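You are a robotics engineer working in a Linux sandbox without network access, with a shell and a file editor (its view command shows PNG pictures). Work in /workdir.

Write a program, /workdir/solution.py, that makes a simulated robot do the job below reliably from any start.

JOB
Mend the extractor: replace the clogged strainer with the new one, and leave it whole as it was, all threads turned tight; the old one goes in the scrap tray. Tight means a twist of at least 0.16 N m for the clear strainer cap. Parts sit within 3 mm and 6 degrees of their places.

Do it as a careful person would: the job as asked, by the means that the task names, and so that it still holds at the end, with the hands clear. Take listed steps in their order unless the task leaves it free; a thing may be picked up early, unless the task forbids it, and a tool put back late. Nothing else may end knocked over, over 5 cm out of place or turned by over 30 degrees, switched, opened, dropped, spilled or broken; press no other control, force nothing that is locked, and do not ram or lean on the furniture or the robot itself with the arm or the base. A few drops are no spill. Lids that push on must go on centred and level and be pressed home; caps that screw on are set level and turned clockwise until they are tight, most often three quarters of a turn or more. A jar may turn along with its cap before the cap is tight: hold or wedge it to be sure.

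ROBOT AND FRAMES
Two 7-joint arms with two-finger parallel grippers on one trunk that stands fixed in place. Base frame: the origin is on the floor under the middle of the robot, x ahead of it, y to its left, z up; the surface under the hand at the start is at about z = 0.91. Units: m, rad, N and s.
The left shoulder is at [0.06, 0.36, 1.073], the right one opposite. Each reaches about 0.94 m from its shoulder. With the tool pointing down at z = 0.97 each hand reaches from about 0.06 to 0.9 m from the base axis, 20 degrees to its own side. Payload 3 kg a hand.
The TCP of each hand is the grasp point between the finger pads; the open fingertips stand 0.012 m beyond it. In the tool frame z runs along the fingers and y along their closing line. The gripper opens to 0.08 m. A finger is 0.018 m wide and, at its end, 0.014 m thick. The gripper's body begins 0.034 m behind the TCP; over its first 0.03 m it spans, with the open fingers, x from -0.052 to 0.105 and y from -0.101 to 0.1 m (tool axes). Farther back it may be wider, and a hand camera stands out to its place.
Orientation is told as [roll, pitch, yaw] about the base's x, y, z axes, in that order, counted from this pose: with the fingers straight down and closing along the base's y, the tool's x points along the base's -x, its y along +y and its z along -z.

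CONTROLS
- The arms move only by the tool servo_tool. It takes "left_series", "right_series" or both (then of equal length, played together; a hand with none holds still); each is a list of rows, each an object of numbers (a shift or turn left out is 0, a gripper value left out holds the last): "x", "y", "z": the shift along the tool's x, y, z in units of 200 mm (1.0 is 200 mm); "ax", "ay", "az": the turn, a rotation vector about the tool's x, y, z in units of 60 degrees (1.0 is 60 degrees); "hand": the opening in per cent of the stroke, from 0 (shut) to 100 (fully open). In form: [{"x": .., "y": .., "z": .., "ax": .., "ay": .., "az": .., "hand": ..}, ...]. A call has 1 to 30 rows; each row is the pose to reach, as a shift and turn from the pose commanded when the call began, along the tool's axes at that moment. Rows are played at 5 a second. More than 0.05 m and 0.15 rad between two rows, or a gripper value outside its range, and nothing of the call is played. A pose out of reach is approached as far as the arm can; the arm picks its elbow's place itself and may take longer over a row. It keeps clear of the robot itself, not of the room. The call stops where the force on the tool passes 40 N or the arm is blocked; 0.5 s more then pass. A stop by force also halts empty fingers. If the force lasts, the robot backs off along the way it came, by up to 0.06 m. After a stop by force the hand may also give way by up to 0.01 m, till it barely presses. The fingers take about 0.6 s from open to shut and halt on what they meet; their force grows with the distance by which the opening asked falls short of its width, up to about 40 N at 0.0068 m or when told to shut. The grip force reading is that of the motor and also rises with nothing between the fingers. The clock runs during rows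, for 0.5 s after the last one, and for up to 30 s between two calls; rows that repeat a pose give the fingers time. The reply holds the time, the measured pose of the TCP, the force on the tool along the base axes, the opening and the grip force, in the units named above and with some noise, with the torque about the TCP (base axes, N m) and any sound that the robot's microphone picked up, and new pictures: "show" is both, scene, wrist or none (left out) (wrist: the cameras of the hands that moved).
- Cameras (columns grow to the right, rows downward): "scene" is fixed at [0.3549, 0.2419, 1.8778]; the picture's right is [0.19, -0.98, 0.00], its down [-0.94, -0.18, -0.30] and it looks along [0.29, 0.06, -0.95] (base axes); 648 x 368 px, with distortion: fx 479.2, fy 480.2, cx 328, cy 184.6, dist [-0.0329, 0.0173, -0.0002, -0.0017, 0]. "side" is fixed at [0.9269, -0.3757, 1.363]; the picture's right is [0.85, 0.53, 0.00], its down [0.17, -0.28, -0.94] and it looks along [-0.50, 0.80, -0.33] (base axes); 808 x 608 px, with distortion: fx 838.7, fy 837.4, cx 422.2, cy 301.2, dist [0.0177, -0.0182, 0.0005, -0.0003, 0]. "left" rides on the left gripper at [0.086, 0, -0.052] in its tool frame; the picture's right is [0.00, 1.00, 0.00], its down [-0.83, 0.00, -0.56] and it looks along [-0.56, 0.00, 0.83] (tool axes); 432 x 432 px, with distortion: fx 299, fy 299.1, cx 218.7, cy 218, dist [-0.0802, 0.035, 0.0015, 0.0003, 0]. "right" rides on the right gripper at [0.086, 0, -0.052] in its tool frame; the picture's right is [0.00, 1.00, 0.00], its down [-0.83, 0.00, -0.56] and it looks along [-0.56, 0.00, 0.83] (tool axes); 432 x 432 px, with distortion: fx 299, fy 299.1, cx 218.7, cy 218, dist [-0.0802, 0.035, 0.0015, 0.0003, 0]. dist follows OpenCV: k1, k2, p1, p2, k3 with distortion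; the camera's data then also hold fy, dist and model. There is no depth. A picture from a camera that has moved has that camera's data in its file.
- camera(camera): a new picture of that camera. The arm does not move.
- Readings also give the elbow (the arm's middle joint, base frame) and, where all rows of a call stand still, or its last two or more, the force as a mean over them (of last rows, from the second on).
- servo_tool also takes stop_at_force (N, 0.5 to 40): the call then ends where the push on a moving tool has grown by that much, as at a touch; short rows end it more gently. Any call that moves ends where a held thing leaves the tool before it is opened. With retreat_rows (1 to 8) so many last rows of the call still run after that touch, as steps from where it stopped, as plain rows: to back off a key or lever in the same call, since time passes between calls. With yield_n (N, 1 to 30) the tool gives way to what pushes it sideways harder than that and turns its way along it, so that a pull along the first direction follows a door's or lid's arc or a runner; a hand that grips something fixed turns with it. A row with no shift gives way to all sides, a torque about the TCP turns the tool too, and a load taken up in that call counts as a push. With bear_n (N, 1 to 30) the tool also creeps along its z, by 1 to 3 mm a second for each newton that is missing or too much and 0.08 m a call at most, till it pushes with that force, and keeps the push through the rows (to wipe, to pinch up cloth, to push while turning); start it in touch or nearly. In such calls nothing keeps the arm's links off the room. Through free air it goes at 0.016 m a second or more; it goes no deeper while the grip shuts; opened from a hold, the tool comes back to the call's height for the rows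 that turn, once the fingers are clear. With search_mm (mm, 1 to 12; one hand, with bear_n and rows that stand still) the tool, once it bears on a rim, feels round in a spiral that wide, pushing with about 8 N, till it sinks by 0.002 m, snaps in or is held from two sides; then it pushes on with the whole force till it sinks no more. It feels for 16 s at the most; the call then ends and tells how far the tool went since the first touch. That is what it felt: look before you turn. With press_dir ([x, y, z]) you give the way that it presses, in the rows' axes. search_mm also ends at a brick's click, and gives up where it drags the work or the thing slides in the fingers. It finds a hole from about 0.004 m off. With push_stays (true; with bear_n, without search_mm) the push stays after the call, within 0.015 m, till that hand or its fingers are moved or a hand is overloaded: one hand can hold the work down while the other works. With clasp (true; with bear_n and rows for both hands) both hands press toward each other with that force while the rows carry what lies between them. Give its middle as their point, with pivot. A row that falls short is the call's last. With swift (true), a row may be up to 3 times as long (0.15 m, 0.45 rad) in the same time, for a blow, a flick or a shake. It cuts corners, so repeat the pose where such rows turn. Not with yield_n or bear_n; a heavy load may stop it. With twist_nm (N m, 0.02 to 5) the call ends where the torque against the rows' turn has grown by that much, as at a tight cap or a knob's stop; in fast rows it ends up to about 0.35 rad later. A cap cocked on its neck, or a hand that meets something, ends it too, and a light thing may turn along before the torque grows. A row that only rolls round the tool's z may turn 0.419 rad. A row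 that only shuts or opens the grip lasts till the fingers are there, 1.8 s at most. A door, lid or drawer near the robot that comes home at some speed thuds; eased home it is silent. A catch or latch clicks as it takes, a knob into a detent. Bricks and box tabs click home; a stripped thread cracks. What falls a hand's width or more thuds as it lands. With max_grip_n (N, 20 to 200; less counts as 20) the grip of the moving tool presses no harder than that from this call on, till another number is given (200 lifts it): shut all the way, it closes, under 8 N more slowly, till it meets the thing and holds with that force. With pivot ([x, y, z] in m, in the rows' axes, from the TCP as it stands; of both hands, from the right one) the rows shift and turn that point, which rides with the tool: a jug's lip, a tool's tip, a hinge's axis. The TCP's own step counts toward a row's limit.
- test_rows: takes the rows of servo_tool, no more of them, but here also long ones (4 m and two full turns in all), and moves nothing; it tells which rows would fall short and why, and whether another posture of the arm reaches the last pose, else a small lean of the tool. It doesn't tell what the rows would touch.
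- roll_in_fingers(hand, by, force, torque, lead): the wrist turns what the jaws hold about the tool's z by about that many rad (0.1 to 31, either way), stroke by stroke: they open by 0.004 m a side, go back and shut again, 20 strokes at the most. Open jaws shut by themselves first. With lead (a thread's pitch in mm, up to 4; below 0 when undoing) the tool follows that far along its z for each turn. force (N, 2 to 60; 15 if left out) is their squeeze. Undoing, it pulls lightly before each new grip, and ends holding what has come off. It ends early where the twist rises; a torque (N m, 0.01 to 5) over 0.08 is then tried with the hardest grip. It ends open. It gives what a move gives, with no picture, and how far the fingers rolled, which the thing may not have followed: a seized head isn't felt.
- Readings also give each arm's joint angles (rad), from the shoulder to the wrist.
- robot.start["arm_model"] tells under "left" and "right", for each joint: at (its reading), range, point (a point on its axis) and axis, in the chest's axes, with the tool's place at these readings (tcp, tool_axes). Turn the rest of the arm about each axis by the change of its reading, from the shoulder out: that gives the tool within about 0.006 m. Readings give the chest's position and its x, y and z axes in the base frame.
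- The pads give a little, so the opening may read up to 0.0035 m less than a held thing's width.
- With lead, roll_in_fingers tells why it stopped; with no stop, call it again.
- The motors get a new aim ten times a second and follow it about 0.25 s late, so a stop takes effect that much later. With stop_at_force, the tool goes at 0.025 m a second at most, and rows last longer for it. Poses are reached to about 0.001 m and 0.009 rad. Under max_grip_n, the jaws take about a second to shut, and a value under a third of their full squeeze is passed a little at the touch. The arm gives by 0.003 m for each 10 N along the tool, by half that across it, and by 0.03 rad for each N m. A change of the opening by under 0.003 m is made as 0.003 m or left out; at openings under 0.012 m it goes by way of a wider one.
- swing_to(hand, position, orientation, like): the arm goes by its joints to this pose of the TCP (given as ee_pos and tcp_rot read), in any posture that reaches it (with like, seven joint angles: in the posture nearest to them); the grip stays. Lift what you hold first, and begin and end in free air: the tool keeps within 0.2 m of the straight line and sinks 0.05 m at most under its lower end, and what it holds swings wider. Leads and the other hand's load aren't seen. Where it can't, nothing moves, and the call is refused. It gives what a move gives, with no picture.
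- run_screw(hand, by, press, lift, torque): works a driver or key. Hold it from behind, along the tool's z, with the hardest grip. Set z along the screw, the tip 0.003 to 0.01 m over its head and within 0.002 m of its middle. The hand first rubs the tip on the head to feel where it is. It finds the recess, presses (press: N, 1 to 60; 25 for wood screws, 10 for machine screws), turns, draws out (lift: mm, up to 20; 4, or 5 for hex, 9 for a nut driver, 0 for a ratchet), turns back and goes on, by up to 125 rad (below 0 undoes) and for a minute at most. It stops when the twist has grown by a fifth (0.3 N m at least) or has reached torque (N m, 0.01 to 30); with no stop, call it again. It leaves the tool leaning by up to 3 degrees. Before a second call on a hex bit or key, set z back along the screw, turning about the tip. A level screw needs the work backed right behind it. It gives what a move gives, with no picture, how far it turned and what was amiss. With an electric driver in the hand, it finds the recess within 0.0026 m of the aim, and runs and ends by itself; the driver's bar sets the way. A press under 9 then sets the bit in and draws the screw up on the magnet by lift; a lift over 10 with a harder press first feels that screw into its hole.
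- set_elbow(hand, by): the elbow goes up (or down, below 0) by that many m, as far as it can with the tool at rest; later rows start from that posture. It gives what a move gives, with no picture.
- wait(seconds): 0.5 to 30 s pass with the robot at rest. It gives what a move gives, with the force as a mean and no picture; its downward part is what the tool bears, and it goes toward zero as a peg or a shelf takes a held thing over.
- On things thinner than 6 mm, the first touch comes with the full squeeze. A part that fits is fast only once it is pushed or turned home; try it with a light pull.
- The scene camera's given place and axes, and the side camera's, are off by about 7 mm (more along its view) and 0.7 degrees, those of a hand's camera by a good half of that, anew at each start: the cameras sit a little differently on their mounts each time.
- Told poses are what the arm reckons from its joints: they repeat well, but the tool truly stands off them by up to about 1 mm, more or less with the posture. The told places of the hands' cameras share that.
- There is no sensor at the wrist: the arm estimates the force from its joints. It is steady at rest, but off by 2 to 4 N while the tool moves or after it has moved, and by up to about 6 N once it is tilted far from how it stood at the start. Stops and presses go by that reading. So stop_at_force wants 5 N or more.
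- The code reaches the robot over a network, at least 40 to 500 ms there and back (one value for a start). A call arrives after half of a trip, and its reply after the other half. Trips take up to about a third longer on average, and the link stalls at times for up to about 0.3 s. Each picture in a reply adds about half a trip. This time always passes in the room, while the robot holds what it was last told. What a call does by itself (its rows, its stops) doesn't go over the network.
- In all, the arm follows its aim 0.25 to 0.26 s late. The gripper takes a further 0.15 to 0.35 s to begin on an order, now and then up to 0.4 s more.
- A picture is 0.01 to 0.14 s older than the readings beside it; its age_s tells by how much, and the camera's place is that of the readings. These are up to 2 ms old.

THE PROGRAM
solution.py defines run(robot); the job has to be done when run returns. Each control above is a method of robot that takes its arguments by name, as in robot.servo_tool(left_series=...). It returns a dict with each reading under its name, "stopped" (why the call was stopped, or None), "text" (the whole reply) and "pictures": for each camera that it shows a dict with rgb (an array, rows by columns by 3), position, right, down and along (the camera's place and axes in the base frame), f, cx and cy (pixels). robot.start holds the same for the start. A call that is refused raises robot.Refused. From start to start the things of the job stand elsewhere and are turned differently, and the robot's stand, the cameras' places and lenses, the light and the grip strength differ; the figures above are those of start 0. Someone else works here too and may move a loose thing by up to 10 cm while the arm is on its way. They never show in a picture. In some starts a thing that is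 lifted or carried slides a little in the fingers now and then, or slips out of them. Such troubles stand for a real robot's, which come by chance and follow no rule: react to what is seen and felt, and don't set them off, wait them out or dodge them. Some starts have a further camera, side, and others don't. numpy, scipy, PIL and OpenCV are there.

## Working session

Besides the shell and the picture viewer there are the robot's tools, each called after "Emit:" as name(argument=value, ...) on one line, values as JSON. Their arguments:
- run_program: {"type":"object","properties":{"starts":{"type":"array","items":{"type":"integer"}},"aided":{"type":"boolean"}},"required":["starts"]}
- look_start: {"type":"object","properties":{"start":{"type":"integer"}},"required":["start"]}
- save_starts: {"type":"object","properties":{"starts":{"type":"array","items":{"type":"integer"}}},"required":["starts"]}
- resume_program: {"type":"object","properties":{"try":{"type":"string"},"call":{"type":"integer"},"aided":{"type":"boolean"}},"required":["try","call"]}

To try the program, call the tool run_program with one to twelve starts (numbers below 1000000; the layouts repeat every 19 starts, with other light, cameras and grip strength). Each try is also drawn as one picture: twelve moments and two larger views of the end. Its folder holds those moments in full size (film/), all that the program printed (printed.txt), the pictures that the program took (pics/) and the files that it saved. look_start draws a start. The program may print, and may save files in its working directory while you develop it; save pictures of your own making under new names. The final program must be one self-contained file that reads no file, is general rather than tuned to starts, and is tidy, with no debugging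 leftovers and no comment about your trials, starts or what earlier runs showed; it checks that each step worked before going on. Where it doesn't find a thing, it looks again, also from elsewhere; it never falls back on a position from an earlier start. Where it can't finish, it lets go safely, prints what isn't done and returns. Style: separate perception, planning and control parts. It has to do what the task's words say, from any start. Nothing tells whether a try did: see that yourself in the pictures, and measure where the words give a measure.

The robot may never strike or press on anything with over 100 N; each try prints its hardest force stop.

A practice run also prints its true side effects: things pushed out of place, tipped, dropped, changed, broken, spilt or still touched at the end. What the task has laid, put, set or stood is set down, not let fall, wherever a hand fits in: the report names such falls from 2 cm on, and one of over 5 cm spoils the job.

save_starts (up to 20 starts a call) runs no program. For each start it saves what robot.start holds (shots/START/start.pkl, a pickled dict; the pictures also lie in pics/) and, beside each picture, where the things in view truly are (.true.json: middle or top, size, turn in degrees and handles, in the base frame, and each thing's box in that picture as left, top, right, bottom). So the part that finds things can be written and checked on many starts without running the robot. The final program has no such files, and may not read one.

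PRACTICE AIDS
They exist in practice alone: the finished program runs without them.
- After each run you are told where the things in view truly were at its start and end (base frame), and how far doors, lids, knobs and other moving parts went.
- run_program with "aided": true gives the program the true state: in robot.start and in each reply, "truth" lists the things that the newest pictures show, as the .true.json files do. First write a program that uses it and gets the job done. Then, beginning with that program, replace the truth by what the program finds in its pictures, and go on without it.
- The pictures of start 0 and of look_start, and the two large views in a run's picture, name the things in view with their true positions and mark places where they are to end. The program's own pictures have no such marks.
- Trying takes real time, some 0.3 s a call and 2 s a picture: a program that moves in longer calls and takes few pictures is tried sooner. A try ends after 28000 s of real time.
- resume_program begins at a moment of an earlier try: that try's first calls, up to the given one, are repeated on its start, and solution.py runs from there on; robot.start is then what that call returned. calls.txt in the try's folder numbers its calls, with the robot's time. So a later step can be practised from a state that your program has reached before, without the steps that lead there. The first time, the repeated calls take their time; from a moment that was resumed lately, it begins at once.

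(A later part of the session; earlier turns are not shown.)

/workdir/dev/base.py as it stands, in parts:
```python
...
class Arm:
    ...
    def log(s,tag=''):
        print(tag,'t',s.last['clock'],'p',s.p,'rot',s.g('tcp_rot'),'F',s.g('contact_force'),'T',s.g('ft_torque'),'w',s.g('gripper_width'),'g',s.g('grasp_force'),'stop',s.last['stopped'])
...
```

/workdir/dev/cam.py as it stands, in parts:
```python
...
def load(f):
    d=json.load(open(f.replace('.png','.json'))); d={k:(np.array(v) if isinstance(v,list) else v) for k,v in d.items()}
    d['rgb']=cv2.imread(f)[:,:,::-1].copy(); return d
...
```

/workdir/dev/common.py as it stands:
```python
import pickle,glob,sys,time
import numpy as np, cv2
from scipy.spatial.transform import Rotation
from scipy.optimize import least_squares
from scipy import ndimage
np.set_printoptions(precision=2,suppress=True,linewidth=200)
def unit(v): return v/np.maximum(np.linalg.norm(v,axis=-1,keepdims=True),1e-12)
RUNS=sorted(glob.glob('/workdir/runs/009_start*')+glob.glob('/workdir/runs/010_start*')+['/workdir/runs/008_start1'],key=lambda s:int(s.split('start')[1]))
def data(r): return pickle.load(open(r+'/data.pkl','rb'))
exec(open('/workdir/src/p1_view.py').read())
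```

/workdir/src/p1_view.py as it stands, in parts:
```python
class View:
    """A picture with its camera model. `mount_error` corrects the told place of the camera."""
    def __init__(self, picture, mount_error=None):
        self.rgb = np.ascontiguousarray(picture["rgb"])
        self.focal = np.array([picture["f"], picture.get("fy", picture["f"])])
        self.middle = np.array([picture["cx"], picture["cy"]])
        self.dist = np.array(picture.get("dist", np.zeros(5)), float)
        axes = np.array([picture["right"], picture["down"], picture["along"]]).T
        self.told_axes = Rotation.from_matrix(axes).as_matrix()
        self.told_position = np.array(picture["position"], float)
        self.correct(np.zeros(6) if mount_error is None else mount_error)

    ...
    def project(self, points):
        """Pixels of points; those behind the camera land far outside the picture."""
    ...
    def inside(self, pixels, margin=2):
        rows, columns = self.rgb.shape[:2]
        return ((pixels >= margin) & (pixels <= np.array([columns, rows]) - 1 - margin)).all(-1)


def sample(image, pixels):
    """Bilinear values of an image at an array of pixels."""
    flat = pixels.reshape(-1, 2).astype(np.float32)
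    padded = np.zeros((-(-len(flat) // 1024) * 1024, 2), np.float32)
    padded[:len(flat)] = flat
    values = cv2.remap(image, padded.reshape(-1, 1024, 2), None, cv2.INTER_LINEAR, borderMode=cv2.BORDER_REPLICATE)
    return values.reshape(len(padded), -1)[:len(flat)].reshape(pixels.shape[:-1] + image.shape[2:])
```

Emit:
run_program(starts=[0,2,5,6,9,11,15], aided=true)

```text
start 0: the program ran to its end; ended at 191 s after 124 calls; force stops 0; side effects: none; picture: runs/011_start0/film.png
truly, at the start (base frame, m): strainer middle [0.685, 0.184, 0.938], turned 168.0 degrees; clear strainer cap middle [0.68, 0.442, 1.02], turned -90.0 degrees; clogged strainer middle [0.68, 0.442, 1.013], turned -90.0 degrees; scrap top [0.607, 0.327, 0.914], turned 162.0 degrees; extractor middle [0.68, 0.485, 0.964], turned -90.0 degrees; scrap tray middle [0.607, 0.327, 0.922], turned 162.0 degrees
truly, at the end (base frame, m): strainer middle [0.683, 0.243, 0.924], turned 137.0 degrees; clear strainer cap middle [0.56, 0.451, 0.935], turned -96.0 degrees; clogged strainer middle [0.709, 0.405, 1.013], turned -178.0 degrees; scrap top [0.607, 0.327, 0.914], turned 162.0 degrees; scrap tray middle [0.607, 0.327, 0.922], turned 162.0 degrees; extractor middle [0.68, 0.485, 0.964], turned -90.0 degrees; medium measuring cylinder middle [1.0, 0.23, 1.01], turned -90.0 degrees; top wide drawer middle [0.722, 0.275, 0.752], slid to 0.0 (shut 0.0, open 0.42); dirty beaker middle [0.83, -0.04, 0.946], turned -30.0 degrees; kitchen scale tare button middle [0.964, 0.415, 0.929], slid to -0.0 (shut 0.0, open 0.002)
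truly, parts that move: kitchen scale tare button slides from 0 (shut) to 2 (open) mm: -0 at the start, -0 to -0 on the way, -0 at the end; top wide drawer slides from 0 (shut) to 420 (open) mm: 0 at the start, 0 to 0 on the way, 0 at the end; middle wide drawer slides from 0 (shut) to 420 (open) mm: 0 at the start, 0 to 0 on the way, 0 at the end

start 2: the program ran to its end; ended at 176 s after 120 calls; force stops 0; side effects: ex cap on the floor; ex clogged was dropped, not set down; picture: runs/011_start2/film.png
truly, at the start (base frame, m): strainer middle [0.482, 0.391, 0.938], turned -5.0 degrees; clear strainer cap middle [0.63, 0.392, 1.02], turned -90.0 degrees; clogged strainer middle [0.63, 0.392, 1.013], turned -90.0 degrees; scrap top [0.645, 0.255, 0.914], turned -90.0 degrees; scrap tray middle [0.645, 0.255, 0.922], turned -90.0 degrees; dirty beaker middle [0.78, -0.09, 0.946], turned -30.0 degrees; extractor middle [0.63, 0.435, 0.964], turned -90.0 degrees
truly, at the end (base frame, m): strainer middle [0.521, 0.243, 0.924], turned -69.0 degrees; clear strainer cap middle [-0.268, -0.105, 0.025], turned -17.0 degrees; clogged strainer middle [0.619, 0.259, 0.927], turned 173.0 degrees; scrap top [0.645, 0.251, 0.914], turned -89.0 degrees; scrap tray middle [0.645, 0.251, 0.922], turned -89.0 degrees; extractor middle [0.63, 0.434, 0.964], turned -90.0 degrees; top wide drawer middle [0.672, 0.225, 0.752], slid to 0.0 (shut 0.0, open 0.42); kitchen scale tare button middle [0.914, 0.365, 0.929], slid to -0.0 (shut 0.0, open 0.002)
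truly, parts that move: kitchen scale tare button slides from 0 (shut) to 2 (open) mm: -0 at the start, -0 to -0 on the way, -0 at the end; top wide drawer slides from 0 (shut) to 420 (open) mm: 0 at the start, 0 to 0 on the way, 0 at the end

start 5: the program ran to its end; ended at 203 s after 120 calls; force stops 0; side effects: ex cap on the floor; ex clogged was dropped, not set down; picture: runs/011_start5/film.png
truly, at the start (base frame, m): strainer middle [0.602, 0.133, 0.938], turned -169.0 degrees; clear strainer cap middle [0.73, 0.392, 1.02], turned -90.0 degrees; clogged strainer middle [0.73, 0.392, 1.013], turned -90.0 degrees; scrap top [0.706, 0.223, 0.914], turned 16.0 degrees; scrap tray middle [0.706, 0.223, 0.922], turned 16.0 degrees; dirty beaker middle [0.88, -0.09, 0.946], turned -30.0 degrees
truly, at the end (base frame, m): strainer middle [0.937, 0.113, 0.924], turned -109.0 degrees; clear strainer cap middle [0.001, 0.36, 0.025], turned -37.0 degrees; clogged strainer middle [0.673, 0.291, 0.923], turned 39.0 degrees; scrap top [0.706, 0.222, 0.914], turned 16.0 degrees; scrap tray middle [0.706, 0.222, 0.922], turned 16.0 degrees; extractor middle [0.73, 0.435, 0.964], turned -90.0 degrees
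truly, parts that move: kitchen scale tare button slides from 0 (shut) to 2 (open) mm: -0 at the start, -0 to -0 on the way, -0 at the end; top wide drawer slides from 0 (shut) to 420 (open) mm: 0 at the start, 0 to 0 on the way, 0 at the end

start 6: the program ran to its end; ended at 189 s after 123 calls; force stops 0; side effects: ex clogged was dropped, not set down; picture: runs/011_start6/film.png
truly, at the start (base frame, m): strainer middle [0.568, 0.268, 0.938], turned 11.0 degrees; clear strainer cap middle [0.68, 0.442, 1.02], turned -90.0 degrees; clogged strainer middle [0.68, 0.442, 1.013], turned -90.0 degrees; scrap top [0.67, 0.286, 0.914], turned -141.0 degrees; extractor middle [0.68, 0.485, 0.964], turned -90.0 degrees; scrap tray middle [0.67, 0.286, 0.922], turned -141.0 degrees
truly, at the end (base frame, m): strainer middle [0.706, 0.361, 0.924], turned 51.0 degrees; clear strainer cap middle [0.9, 0.407, 0.935], turned -98.0 degrees; clogged strainer middle [0.573, 0.363, 0.924], turned -160.0 degrees; scrap top [0.67, 0.285, 0.914], turned -140.0 degrees; extractor middle [0.68, 0.485, 0.964], turned -90.0 degrees; scrap tray middle [0.67, 0.285, 0.922], turned -140.0 degrees; kitchen scale tare button middle [0.964, 0.415, 0.929], slid to -0.0 (shut 0.0, open 0.002); medium measuring cylinder middle [1.0, 0.23, 1.01], turned -90.0 degrees; top wide drawer middle [0.722, 0.275, 0.752], slid to 0.0 (shut 0.0, open 0.42); kitchen scale middle [1.05, 0.47, 0.919], turned -90.0 degrees; dirty beaker middle [0.83, -0.04, 0.946], turned -30.0 degrees
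truly, parts that move: kitchen scale tare button slides from 0 (shut) to 2 (open) mm: -0 at the start, -0 to -0 on the way, -0 at the end; top wide drawer slides from 0 (shut) to 420 (open) mm: 0 at the start, 0 to 0 on the way, 0 at the end; middle wide drawer slides from 0 (shut) to 420 (open) mm: 0 at the start, 0 to 0 on the way, 0 at the end

start 9: the program ran to its end; ended at 197 s after 124 calls; force stops 0; side effects: ex clogged was dropped, not set down; picture: runs/011_start9/film.png
truly, at the start (base frame, m): strainer middle [0.563, 0.304, 0.938], turned -124.0 degrees; clear strainer cap middle [0.68, 0.442, 1.02], turned -90.0 degrees; clogged strainer middle [0.68, 0.442, 1.013], turned -90.0 degrees; scrap top [0.661, 0.31, 0.914], turned -105.0 degrees; dirty beaker middle [0.83, -0.04, 0.946], turned -30.0 degrees; scrap tray middle [0.661, 0.31, 0.922], turned -105.0 degrees
truly, at the end (base frame, m): strainer middle [0.575, 0.366, 0.924], turned -105.0 degrees; clear strainer cap middle [0.915, 0.558, 0.935], turned 121.0 degrees; clogged strainer middle [0.679, 0.281, 0.928], turned 167.0 degrees; scrap top [0.66, 0.309, 0.914], turned -105.0 degrees; scrap tray middle [0.66, 0.309, 0.922], turned -105.0 degrees; extractor middle [0.68, 0.485, 0.964], turned -90.0 degrees; top wide drawer middle [0.722, 0.275, 0.752], slid to 0.0 (shut 0.0, open 0.42); kitchen scale tare button middle [0.964, 0.415, 0.929], slid to -0.0 (shut 0.0, open 0.002)
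truly, parts that move: kitchen scale tare button slides from 0 (shut) to 2 (open) mm: -0 at the start, -0 to -0 on the way, -0 at the end; top wide drawer slides from 0 (shut) to 420 (open) mm: 0 at the start, 0 to 0 on the way, 0 at the end; middle wide drawer slides from 0 (shut) to 420 (open) mm: 0 at the start, 0 to 0 on the way, 0 at the end

start 11: the program ran to its end; ended at 164 s after 124 calls; force stops 0; side effects: ex clogged was dropped, not set down; picture: runs/011_start11/film.png
truly, at the start (base frame, m): strainer middle [0.622, 0.25, 0.938], turned -68.0 degrees; clear strainer cap middle [0.73, 0.392, 1.02], turned -90.0 degrees; clogged strainer middle [0.73, 0.392, 1.013], turned -90.0 degrees; scrap top [0.73, 0.256, 0.914], turned 46.0 degrees; scrap tray middle [0.73, 0.256, 0.922], turned 46.0 degrees; dirty beaker middle [0.88, -0.09, 0.946], turned -30.0 degrees
truly, at the end (base frame, m): strainer middle [0.85, 0.102, 0.924], turned 89.0 degrees; clear strainer cap middle [0.963, 0.362, 0.935], turned -164.0 degrees; clogged strainer middle [0.708, 0.223, 0.928], turned 46.0 degrees; scrap top [0.729, 0.256, 0.914], turned 45.0 degrees; scrap tray middle [0.729, 0.256, 0.922], turned 45.0 degrees; extractor middle [0.73, 0.435, 0.964], turned -90.0 degrees; medium measuring cylinder middle [1.05, 0.18, 1.01], turned -90.0 degrees
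truly, parts that move: kitchen scale tare button slides from 0 (shut) to 2 (open) mm: -0 at the start, -0 to -0 on the way, -0 at the end; top wide drawer slides from 0 (shut) to 420 (open) mm: 0 at the start, 0 to 0 on the way, 0 at the end; middle wide drawer slides from 0 (shut) to 420 (open) mm: 0 at the start, 0 to 0 on the way, 0 at the end

start 15: the program ran to its end; ended at 184 s after 124 calls; force stops 0; side effects: ex clogged was dropped, not set down; picture: runs/011_start15/film.png
truly, at the start (base frame, m): strainer middle [0.615, 0.214, 0.938], turned 26.0 degrees; clear strainer cap middle [0.63, 0.392, 1.02], turned -90.0 degrees; clogged strainer middle [0.63, 0.392, 1.013], turned -90.0 degrees; scrap top [0.506, 0.198, 0.914], turned 84.0 degrees; scrap tray middle [0.506, 0.198, 0.922], turned 84.0 degrees
truly, at the end (base frame, m): strainer middle [0.596, 0.143, 0.924], turned 122.0 degrees; clear strainer cap middle [0.508, 0.302, 0.935], turned 55.0 degrees; clogged strainer middle [0.703, 0.339, 0.924], turned -70.0 degrees; scrap top [0.506, 0.196, 0.914], turned 84.0 degrees; scrap tray middle [0.506, 0.196, 0.922], turned 84.0 degrees; extractor middle [0.63, 0.435, 0.964], turned -90.0 degrees; dirty beaker middle [0.78, -0.09, 0.946], turned -30.0 degrees; top wide drawer middle [0.671, 0.225, 0.752], slid to 0.0 (shut 0.0, open 0.42); medium measuring cylinder middle [0.95, 0.18, 1.01], turned -90.0 degrees; kitchen scale tare button middle [0.914, 0.365, 0.929], slid to -0.0 (shut 0.0, open 0.002)
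truly, parts that move: kitchen scale tare button slides from 0 (shut) to 2 (open) mm: -0 at the start, -0 to -0 on the way, -0 at the end; top wide drawer slides from 0 (shut) to 420 (open) mm: 0 at the start, 0 to 0 on the way, 0 at the end; middle wide drawer slides from 0 (shut) to 420 (open) mm: 0 at the start, 0 to 0 on the way, 0 at the end
```

```bash
cd /workdir
sed -n 2,4p runs/011_start0/log.txt | cut -c1-900; grep -h TEXT runs/011_start0/log.txt | head -3 | cut -c1-200; cd dev; python3 - <<'E'
from common import *
ims=[]
for s in (0,5,6,9,11,15):
    D=data(f'/workdir/runs/011_start{s}'); o=[e for e in D if e['tag']=='over']
    ims.append(o[-1]['pic']['rgb'])
cv2.imwrite('../v/a.png',np.vstack([np.hstack(ims[:3]),np.hstack(ims[3:])])[:,:,::-1])
E
```

```text
{'stopped': None, 'text': 'left hand would fall short: row 2 (row 2: the arm is stretched; short by 0.375 m and 0.0 rad; no clear posture reaches the last pose from here)', 'left hand would fall short': 'row 2 (row 2: the arm is stretched; short by 0.375 m and 0.0 rad; no clear posture reaches the last pose from here)', 'truth': [{'name': 'strainer', 'centre': [0.685, 0.184, 0.938], 'size': [0.027, 0.027, 0.056], 'yaw': 168.0, 'tilt': 0, 'foot_top_z': [0.91, 0.966]}, {'name': 'clear strainer cap', 'centre': [0.68, 0.442, 1.02], 'size': [0.05, 0.05, 0.05], 'yaw': -90.0, 'tilt': 0, 'foot_top_z': [0.995, 1.045]}, {'name': 'clogged strainer', 'centre': [0.68, 0.442, 1.013], 'size': [0.027, 0.027, 0.056], 'yaw': -90.0, 'tilt': 0, 'foot_top_z': [0.985, 1.041]}, {'name': 'scrap', 'top': [0.607, 0.327, 0.914], 'size': [0.104, 0.084], 'yaw': 162.0}, {'name': 'extractor', 'centre': [0.68, 0.485, 0
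{'stopped': None, 'text': 'every row is in reach', 'every row is in reach': '', 'truth': [{'name': 'strainer', 'centre': [0.685, 0.184, 0.938], 'size': [0.027, 0.027, 0.056], 'yaw': 168.0, 'tilt': 0, 'foot_top_z': [0.91, 0.966]}, {'name': 'clear strainer cap', 'centre': [0.68, 0.442, 1.02], 'size': [0.05, 0.05, 0.05], 'yaw': -90.0, 'tilt': 0, 'foot_top_z': [0.995, 1.045]}, {'name': 'clogged strainer', 'centre': [0.68, 0.442, 1.013], 'size': [0.027, 0.027, 0.056], 'yaw': -90.0, 'tilt': 0, 'foot_top_z': [0.985, 1.041]}, {'name': 'scrap', 'top': [0.607, 0.327, 0.914], 'size': [0.104, 0.084], 'yaw': 162.0}, {'name': 'extractor', 'centre': [0.68, 0.485, 0.964], 'size': [0.17, 0.12, 0.108], 'yaw': -90.0, 'tilt': 0, 'foot_top_z': [0.91, 1.018]}, {'name': 'scrap tray', 'centre': [0.607, 0.327, 0.922], 'size': [0.11, 0.09, 0.025], 'yaw': 162.0, 'tilt': 0, 'foot_top_z': [0.91, 0.935]}], 'pictures'
{'stopped': None, 'text': 'every row is in reach', 'every row is in reach': '', 'truth': [{'name': 'strainer', 'centre': [0.685, 0.184, 0.938], 'size': [0.027, 0.027, 0.056], 'yaw': 168.0, 'tilt': 0, 'foot_top_z': [0.91, 0.966]}, {'name': 'clear strainer cap', 'centre': [0.68, 0.442, 1.02], 'size': [0.05, 0.05, 0.05], 'yaw': -90.0, 'tilt': 0, 'foot_top_z': [0.995, 1.045]}, {'name': 'clogged strainer', 'centre': [0.68, 0.442, 1.013], 'size': [0.027, 0.027, 0.056], 'yaw': -90.0, 'tilt': 0, 'foot_top_z': [0.985, 1.041]}, {'name': 'scrap', 'top': [0.607, 0.327, 0.914], 'size': [0.104, 0.084], 'yaw': 162.0}, {'name': 'extractor', 'centre': [0.68, 0.485, 0.964], 'size': [0.17, 0.12, 0.108], 'yaw': -90.0, 'tilt': 0, 'foot_top_z': [0.91, 1.018]}, {'name': 'scrap tray', 'centre': [0.607, 0.327, 0.922], 'size': [0.11, 0.09, 0.025], 'yaw': 162.0, 'tilt': 0, 'foot_top_z': [0.91, 0.935]}], 'pictures'
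   TEXT ["left joints allow a turn about the tool's z of: [3.142, -2.618]"]
   TEXT ["left joints allow a turn about the tool's z of: [2.967, -2.967]"]
   TEXT ["left joints allow a turn about the tool's z of: [4.887, -1.222]", 'heard: thud']
```

View /workdir/v/a.png

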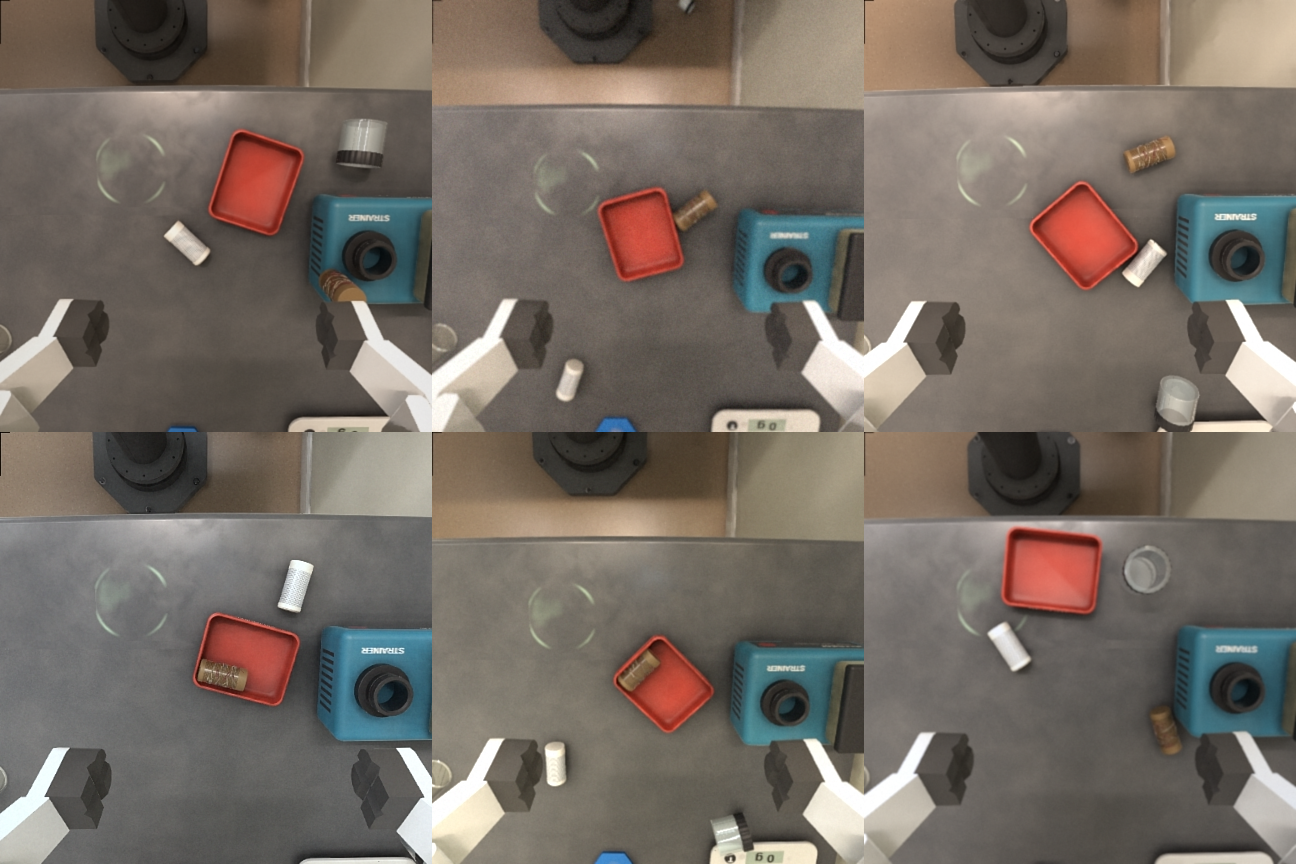

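```bash
cd /workdir; cat > src/p2_outline.py <<'E'
@dataclass(frozen=True)
class Part:
    """A round part. Heights count from its foot; a tone tells whether a section looks brighter (+1) or
    darker (-1) than what is round it, or may look either way (0)."""
    name: str
    height: float
    radius: float
    sections: tuple          # radius, from height, to height, tone
    discs: tuple = ()        # radius, height, tone: circles that show through a clear wall
    grip_depth: float = 0.01
    grip_force: float = 25.0


CAP = Part("cap", 0.050, 0.025, ((0.0250, 0.0, 0.014, -1), (0.0245, 0.014, 0.050, 1)),
           discs=((0.0200, 0.048, 1),), grip_depth=0.013, grip_force=200.0)
NEW = Part("new strainer", 0.056, 0.0135, ((0.0130, 0.0, 0.044, 1), (0.0135, 0.044, 0.056, 2)))
OLD = Part("clogged strainer", 0.056, 0.0135, ((0.0130, 0.0, 0.044, 0), (0.0135, 0.044, 0.056, 0)))
FLANGE = Part("flange", 0.010, 0.027, ((0.027, 0.0, 0.010, -1),))


def outline(part, centres, axes, eye, n):
    """Points on the edges of a part as seen from `eye`, for many poses at once.

    Gives points, their tangents, the side that counts as outside, weights and the inside's tone."""
    axis = axes[:, None]
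    foot = centres[:, None] - axis * part.height / 2
    eye_height = ((eye - foot) * axis).sum(-1, keepdims=True)
    sideways = eye - foot - eye_height * axis + 1e-7
    front = unit(sideways)
    beside = np.cross(axis, front)
    distance = np.linalg.norm(sideways, axis=-1, keepdims=True)
    steps = ((np.arange(n) + 0.5) / n).astype(centres.dtype)[None, :, None]
    pieces = []

    def add(points, tangents, outside, length, tone):
        shape = points.shape
        pieces.append((points, np.broadcast_to(tangents, shape), np.broadcast_to(outside, shape),
                       np.broadcast_to(length / n, shape[:2] + (1,))[..., 0], np.full(n, np.sign(tone))))

    def arc(radius, height, start, end, outside, tone, weight=1.0):
        angle = start + (end - start) * steps
        radial = np.cos(angle) * front + np.sin(angle) * beside
        add(foot + height * axis + radius * radial, np.cross(axis, radial), radial if outside is None else outside,
            weight * radius * (end - start), tone)

    def limb_angle(radius):
        return np.arccos(np.minimum(radius / distance, 1))

    for radius, low, high, tone in part.sections:
        limb = limb_angle(radius)
        for side in (1, -1):
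            radial = np.cos(limb) * front + side * np.sin(limb) * beside
            seen = np.minimum(distance / np.hypot(distance, eye_height - low), limb)
            add(foot + (low + (high - low) * steps) * axis + radius * radial, axis, radial, (high - low) * seen, tone)
    for section, height, sign in ((part.sections[0], 0.0, -1), (part.sections[-1], part.height, 1)):
        limb = limb_angle(section[0])
        faces_eye = sign * (eye_height - height) > 0
        arc(section[0], height, np.where(faces_eye, limb, -limb), np.where(faces_eye, 2 * np.pi - limb, limb),
            sign * axis, section[3])
    for lower, upper in zip(part.sections, part.sections[1:]):
        limb = limb_angle(lower[0])
        arc(max(lower[0], upper[0]), upper[1], -limb, limb, axis, lower[3] - upper[3], 1.0 if part.discs else 0.4)
    for radius, height, tone in part.discs:
        seen = np.clip((eye_height - height) / np.hypot(distance, eye_height - height), 0, 1)
        arc(radius, height, 0.5 * np.pi, 1.5 * np.pi, None, tone, seen)
    points, tangents, outside, weights = (np.concatenate([piece[i] for piece in pieces], 1) for i in range(4))
    return points, tangents, outside, weights, np.concatenate([piece[4] for piece in pieces])


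def edges_in_view(view, part, centres, axes, n):
    """The outline in the picture: pixels, outward normals, weights and tones."""
    points, tangents, outside, weights, tones = outline(part, centres, axes, view.position, n)
    across = np.cross(points - view.position, tangents)
    across *= np.sign((across * outside).sum(-1, keepdims=True))
    return view.project(points), unit(across @ view.axes[:, :2]), weights, tones


def gradients(view, blur):
    """Gradients of log brightness and of two colour ratios, as contrast across an edge."""
    if blur not in view.cache:
        red, green, blue = cv2.split(np.log(cv2.GaussianBlur(view.rgb.astype(np.float32), (0, 0), 0.6) + 20))
        colour = cv2.merge([(red + green + blue) / 3, 0.6 * (red - green), 0.6 * (green - blue)])
        colour = cv2.GaussianBlur(colour, (0, 0), blur)
        scale = np.hypot(blur, 1.1) * np.sqrt(2 * np.pi) / 8
        view.cache[blur] = (cv2.Sobel(colour, -1, 1, 0, scale=scale), cv2.Sobel(colour, -1, 0, 1, scale=scale))
    return view.cache[blur]


def edge_response(view, pixels, normals, tones, blur):
    """Contrast across the expected edges, and how well the picture agrees with them (0 to 1)."""
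    gx, gy = (sample(image, pixels) for image in gradients(view, blur))
    across = gx * normals[..., :1] + gy * normals[..., 1:]
    bright = np.where(tones == 0, across[..., 0], np.maximum(-tones * across[..., 0], 0))
    contrast = bright ** 2 + across[..., 1] ** 2 + across[..., 2] ** 2
    agreement = contrast / ((gx * gx + gy * gy).sum(-1) + 0.05 ** 2)
    return np.sqrt(contrast), agreement ** 2


def score_poses(views, part, centres, axes, blur=1.0, n=12):
    """How much of each pose's outline the pictures show (0 to 1)."""
    scores = np.zeros(len(centres))
    for start in range(0, len(centres), 4000):
        chunk = slice(start, start + 4000)
        for view in views:
            pixels, normals, weights, tones = edges_in_view(view, part, centres[chunk], axes[chunk], n)
            agreement = edge_response(view, pixels, normals, tones, blur)[1]
            seen = weights * view.inside(pixels)
            scores[chunk] += (agreement * seen).sum(1) / np.maximum(seen.sum(1), 0.8 * weights.sum(1))
    return scores / len(views)


def measure_edges(view, part, centre, axis, reach, n=24):
    """The picture's edges within `reach` pixels of the outline: pixels, normals and weights."""
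    pixels, normals, weights, tones = edges_in_view(view, part, centre[None], axis[None], n)
    pixels, normals, weights = pixels[0], normals[0], weights[0]
    shifts = np.arange(-reach, reach + 0.01, 0.25)
    line = pixels[:, None] + normals[:, None] * shifts[:, None]
    contrast, agreement = edge_response(view, line, normals[:, None], tones[:, None], 0.8)
    contrast = ndimage.gaussian_filter1d(contrast, 1.5, axis=1, mode="nearest")
    peak = np.zeros(contrast.shape, bool)
    peak[:, 1:-1] = (contrast[:, 1:-1] > contrast[:, :-2]) & (contrast[:, 1:-1] >= contrast[:, 2:])
    merit = peak * agreement * np.sqrt(contrast) * np.exp(-0.5 * (shifts / (0.7 * reach)) ** 2)
    best, rows = merit.argmax(1), np.arange(len(pixels))
    weights = weights / weights.mean() * (peak * agreement)[rows, best] * view.inside(pixels)
    return line[rows, best], normals, np.sqrt(weights)


def refine_pose(views, part, pose_of, sigmas, reaches=(5, 3, 2)):
    """Fits the outline to the pictures' edges. `pose_of` maps parameters, which have a prior of
    0 +- `sigmas`, to a centre and an axis."""
    sigmas = np.array(sigmas)
    x = np.zeros(len(sigmas))
    for reach in reaches:
        edges = [measure_edges(view, part, *pose_of(x * sigmas), reach) for view in views]

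        def misfit(x):
            centre, axis = pose_of(x * sigmas)
            gaps = []
            for view, (pixels, normals, weights) in zip(views, edges):
                model = view.project(outline(part, centre[None], axis[None], view.position, 24)[0][0])
                gap = ((model - pixels) * normals).sum(1)
                gaps.append(weights * gap / (1 + (gap / (0.3 * reach)) ** 2) ** 0.25)
            return np.concatenate(gaps + [x])

        x = least_squares(misfit, x, loss="cauchy", f_scale=0.4 * reach, max_nfev=12).x
    return pose_of(x * sigmas)
E
sed -i 's/^        self.rgb = np.ascontiguousarray(picture\["rgb"\])/&\n        self.cache = {}/' src/p1_view.py
cat >> dev/common.py <<'E'
from dataclasses import dataclass, replace, field
exec(open('/workdir/src/p2_outline.py').read())
UP=np.array([0,0,1.])
NAMES={'clear strainer cap':CAP,'strainer':NEW,'clogged strainer':OLD}
def draw(v,part,c,a,im=None,S=3,col=(0,255,0)):
    if im is None: im=cv2.resize(v.rgb,None,fx=S,fy=S,interpolation=cv2.INTER_CUBIC)
    px,nm,w,t=edges_in_view(v,part,c[None],a[None],20)
    for p,ww in zip(px[0],w[0]):
        if ww>0: cv2.circle(im,tuple(np.round((p+.5)*S-.5).astype(int).tolist()),1,col,-1)
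    return im
E
cd dev; cat > dims.py <<'E'
from common import *
cal=pickle.load(open('cal1.pkl','rb'))
def fit(V,mk,d0,c0,z0):
    x=np.r_[c0[:2],d0]
    for reach in (5,3,2,2):
        P=mk(x[2:]); E=[measure_edges(v,P,np.r_[x[:2],z0+P.height/2],UP,reach) for v in V]
        def f(x):
            P=mk(x[2:]); c=np.r_[x[:2],z0+P.height/2]
            return np.concatenate([w*((v.project(outline(P,c[None],UP[None],v.position,24)[0][0])-px)*n).sum(1) for v,(px,n,w) in zip(V,E)]+[(x[2:]-d0)/.01])
        x=least_squares(f,x,loss='cauchy',f_scale=.3*reach,x_scale=.001).x
    return x
R={k:[] for k in ('capneck','cap','new','old','flange')}
capm=lambda d:Part('c',d[3],.025,((d[0],0,d[1],-1),(d[2],d[1],d[3],1)),((d[4],d[5],1),))
stm=lambda t:lambda d:Part('s',d[3],.0135,((d[0],0,d[1],t[0]),(d[2],d[1],d[3],t[1])))
for r in RUNS:
    if r.endswith('t13'): continue
    D=data(r); vs=lambda L:[View(e['pic'],cal[r]) for e in L]
    tags=[e['tag'] for e in D]; near=[i for i,t in enumerate(tags) if t=='near']
    def rec(k,L,name,mk,d0,z0):
        c=np.array(L[0]['known'][name]['centre']); x=fit(vs(L),mk,np.array(d0),c,z0); R[k].append(np.r_[x[:2]-c[:2],x[2:]]*1e3)
    C='clear strainer cap'; cd=[.025,.014,.0245,.05,.02,.048]
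    rec('capneck',[e for e in D if e['tag']=='calib'],C,capm,cd,.995)
    rec('cap',D[near[1]-1:near[1]+2],C,capm,cd,.91)
    rec('new',D[near[0]-1:near[0]+2],'strainer',stm((1,2)),[.013,.044,.0135,.056],.91)
    i=[i for i,t in enumerate(tags) if t=='left'][1]
    rec('old',D[i-1:i+1],'clogged strainer',stm((0,0)),[.013,.044,.0135,.056],.914)
    L=[e for e in D if e['tag']=='socket']; c=np.array(D[0]['known'][C]['centre'])
    x=fit(vs(L),lambda d:Part('f',d[1],.027,((d[0],0,d[1],-1),)),np.array([.027,.01]),c,.985); R['flange'].append(np.r_[x[:2]-c[:2],x[2:]]*1e3)
for k,v in R.items(): print(k,'med',np.median(v,0),'std',np.std(v,0))
E
python3 dims.py
```

```text
capneck med [ 0.17  0.04 27.03 19.93 24.94 49.79 20.23 48.48] std [0.65 0.65 0.83 2.24 0.2  0.83 0.09 0.87]
cap med [ 0.28  0.13 25.29 14.71 25.01 49.56 20.27 47.96] std [0.89 0.65 0.24 0.75 0.18 0.88 0.15 1.02]
new med [ 0.56  0.11 13.32 44.98 13.64 55.16] std [0.96 0.58 0.12 1.24 0.16 0.75]
old med [ 0.77  0.63 13.8  44.08 13.64 54.72] std [1.16 0.91 0.3  0.99 0.14 1.03]
flange med [ 0.34 -0.1  26.81  9.13] std [0.98 0.6  0.23 0.34]
```

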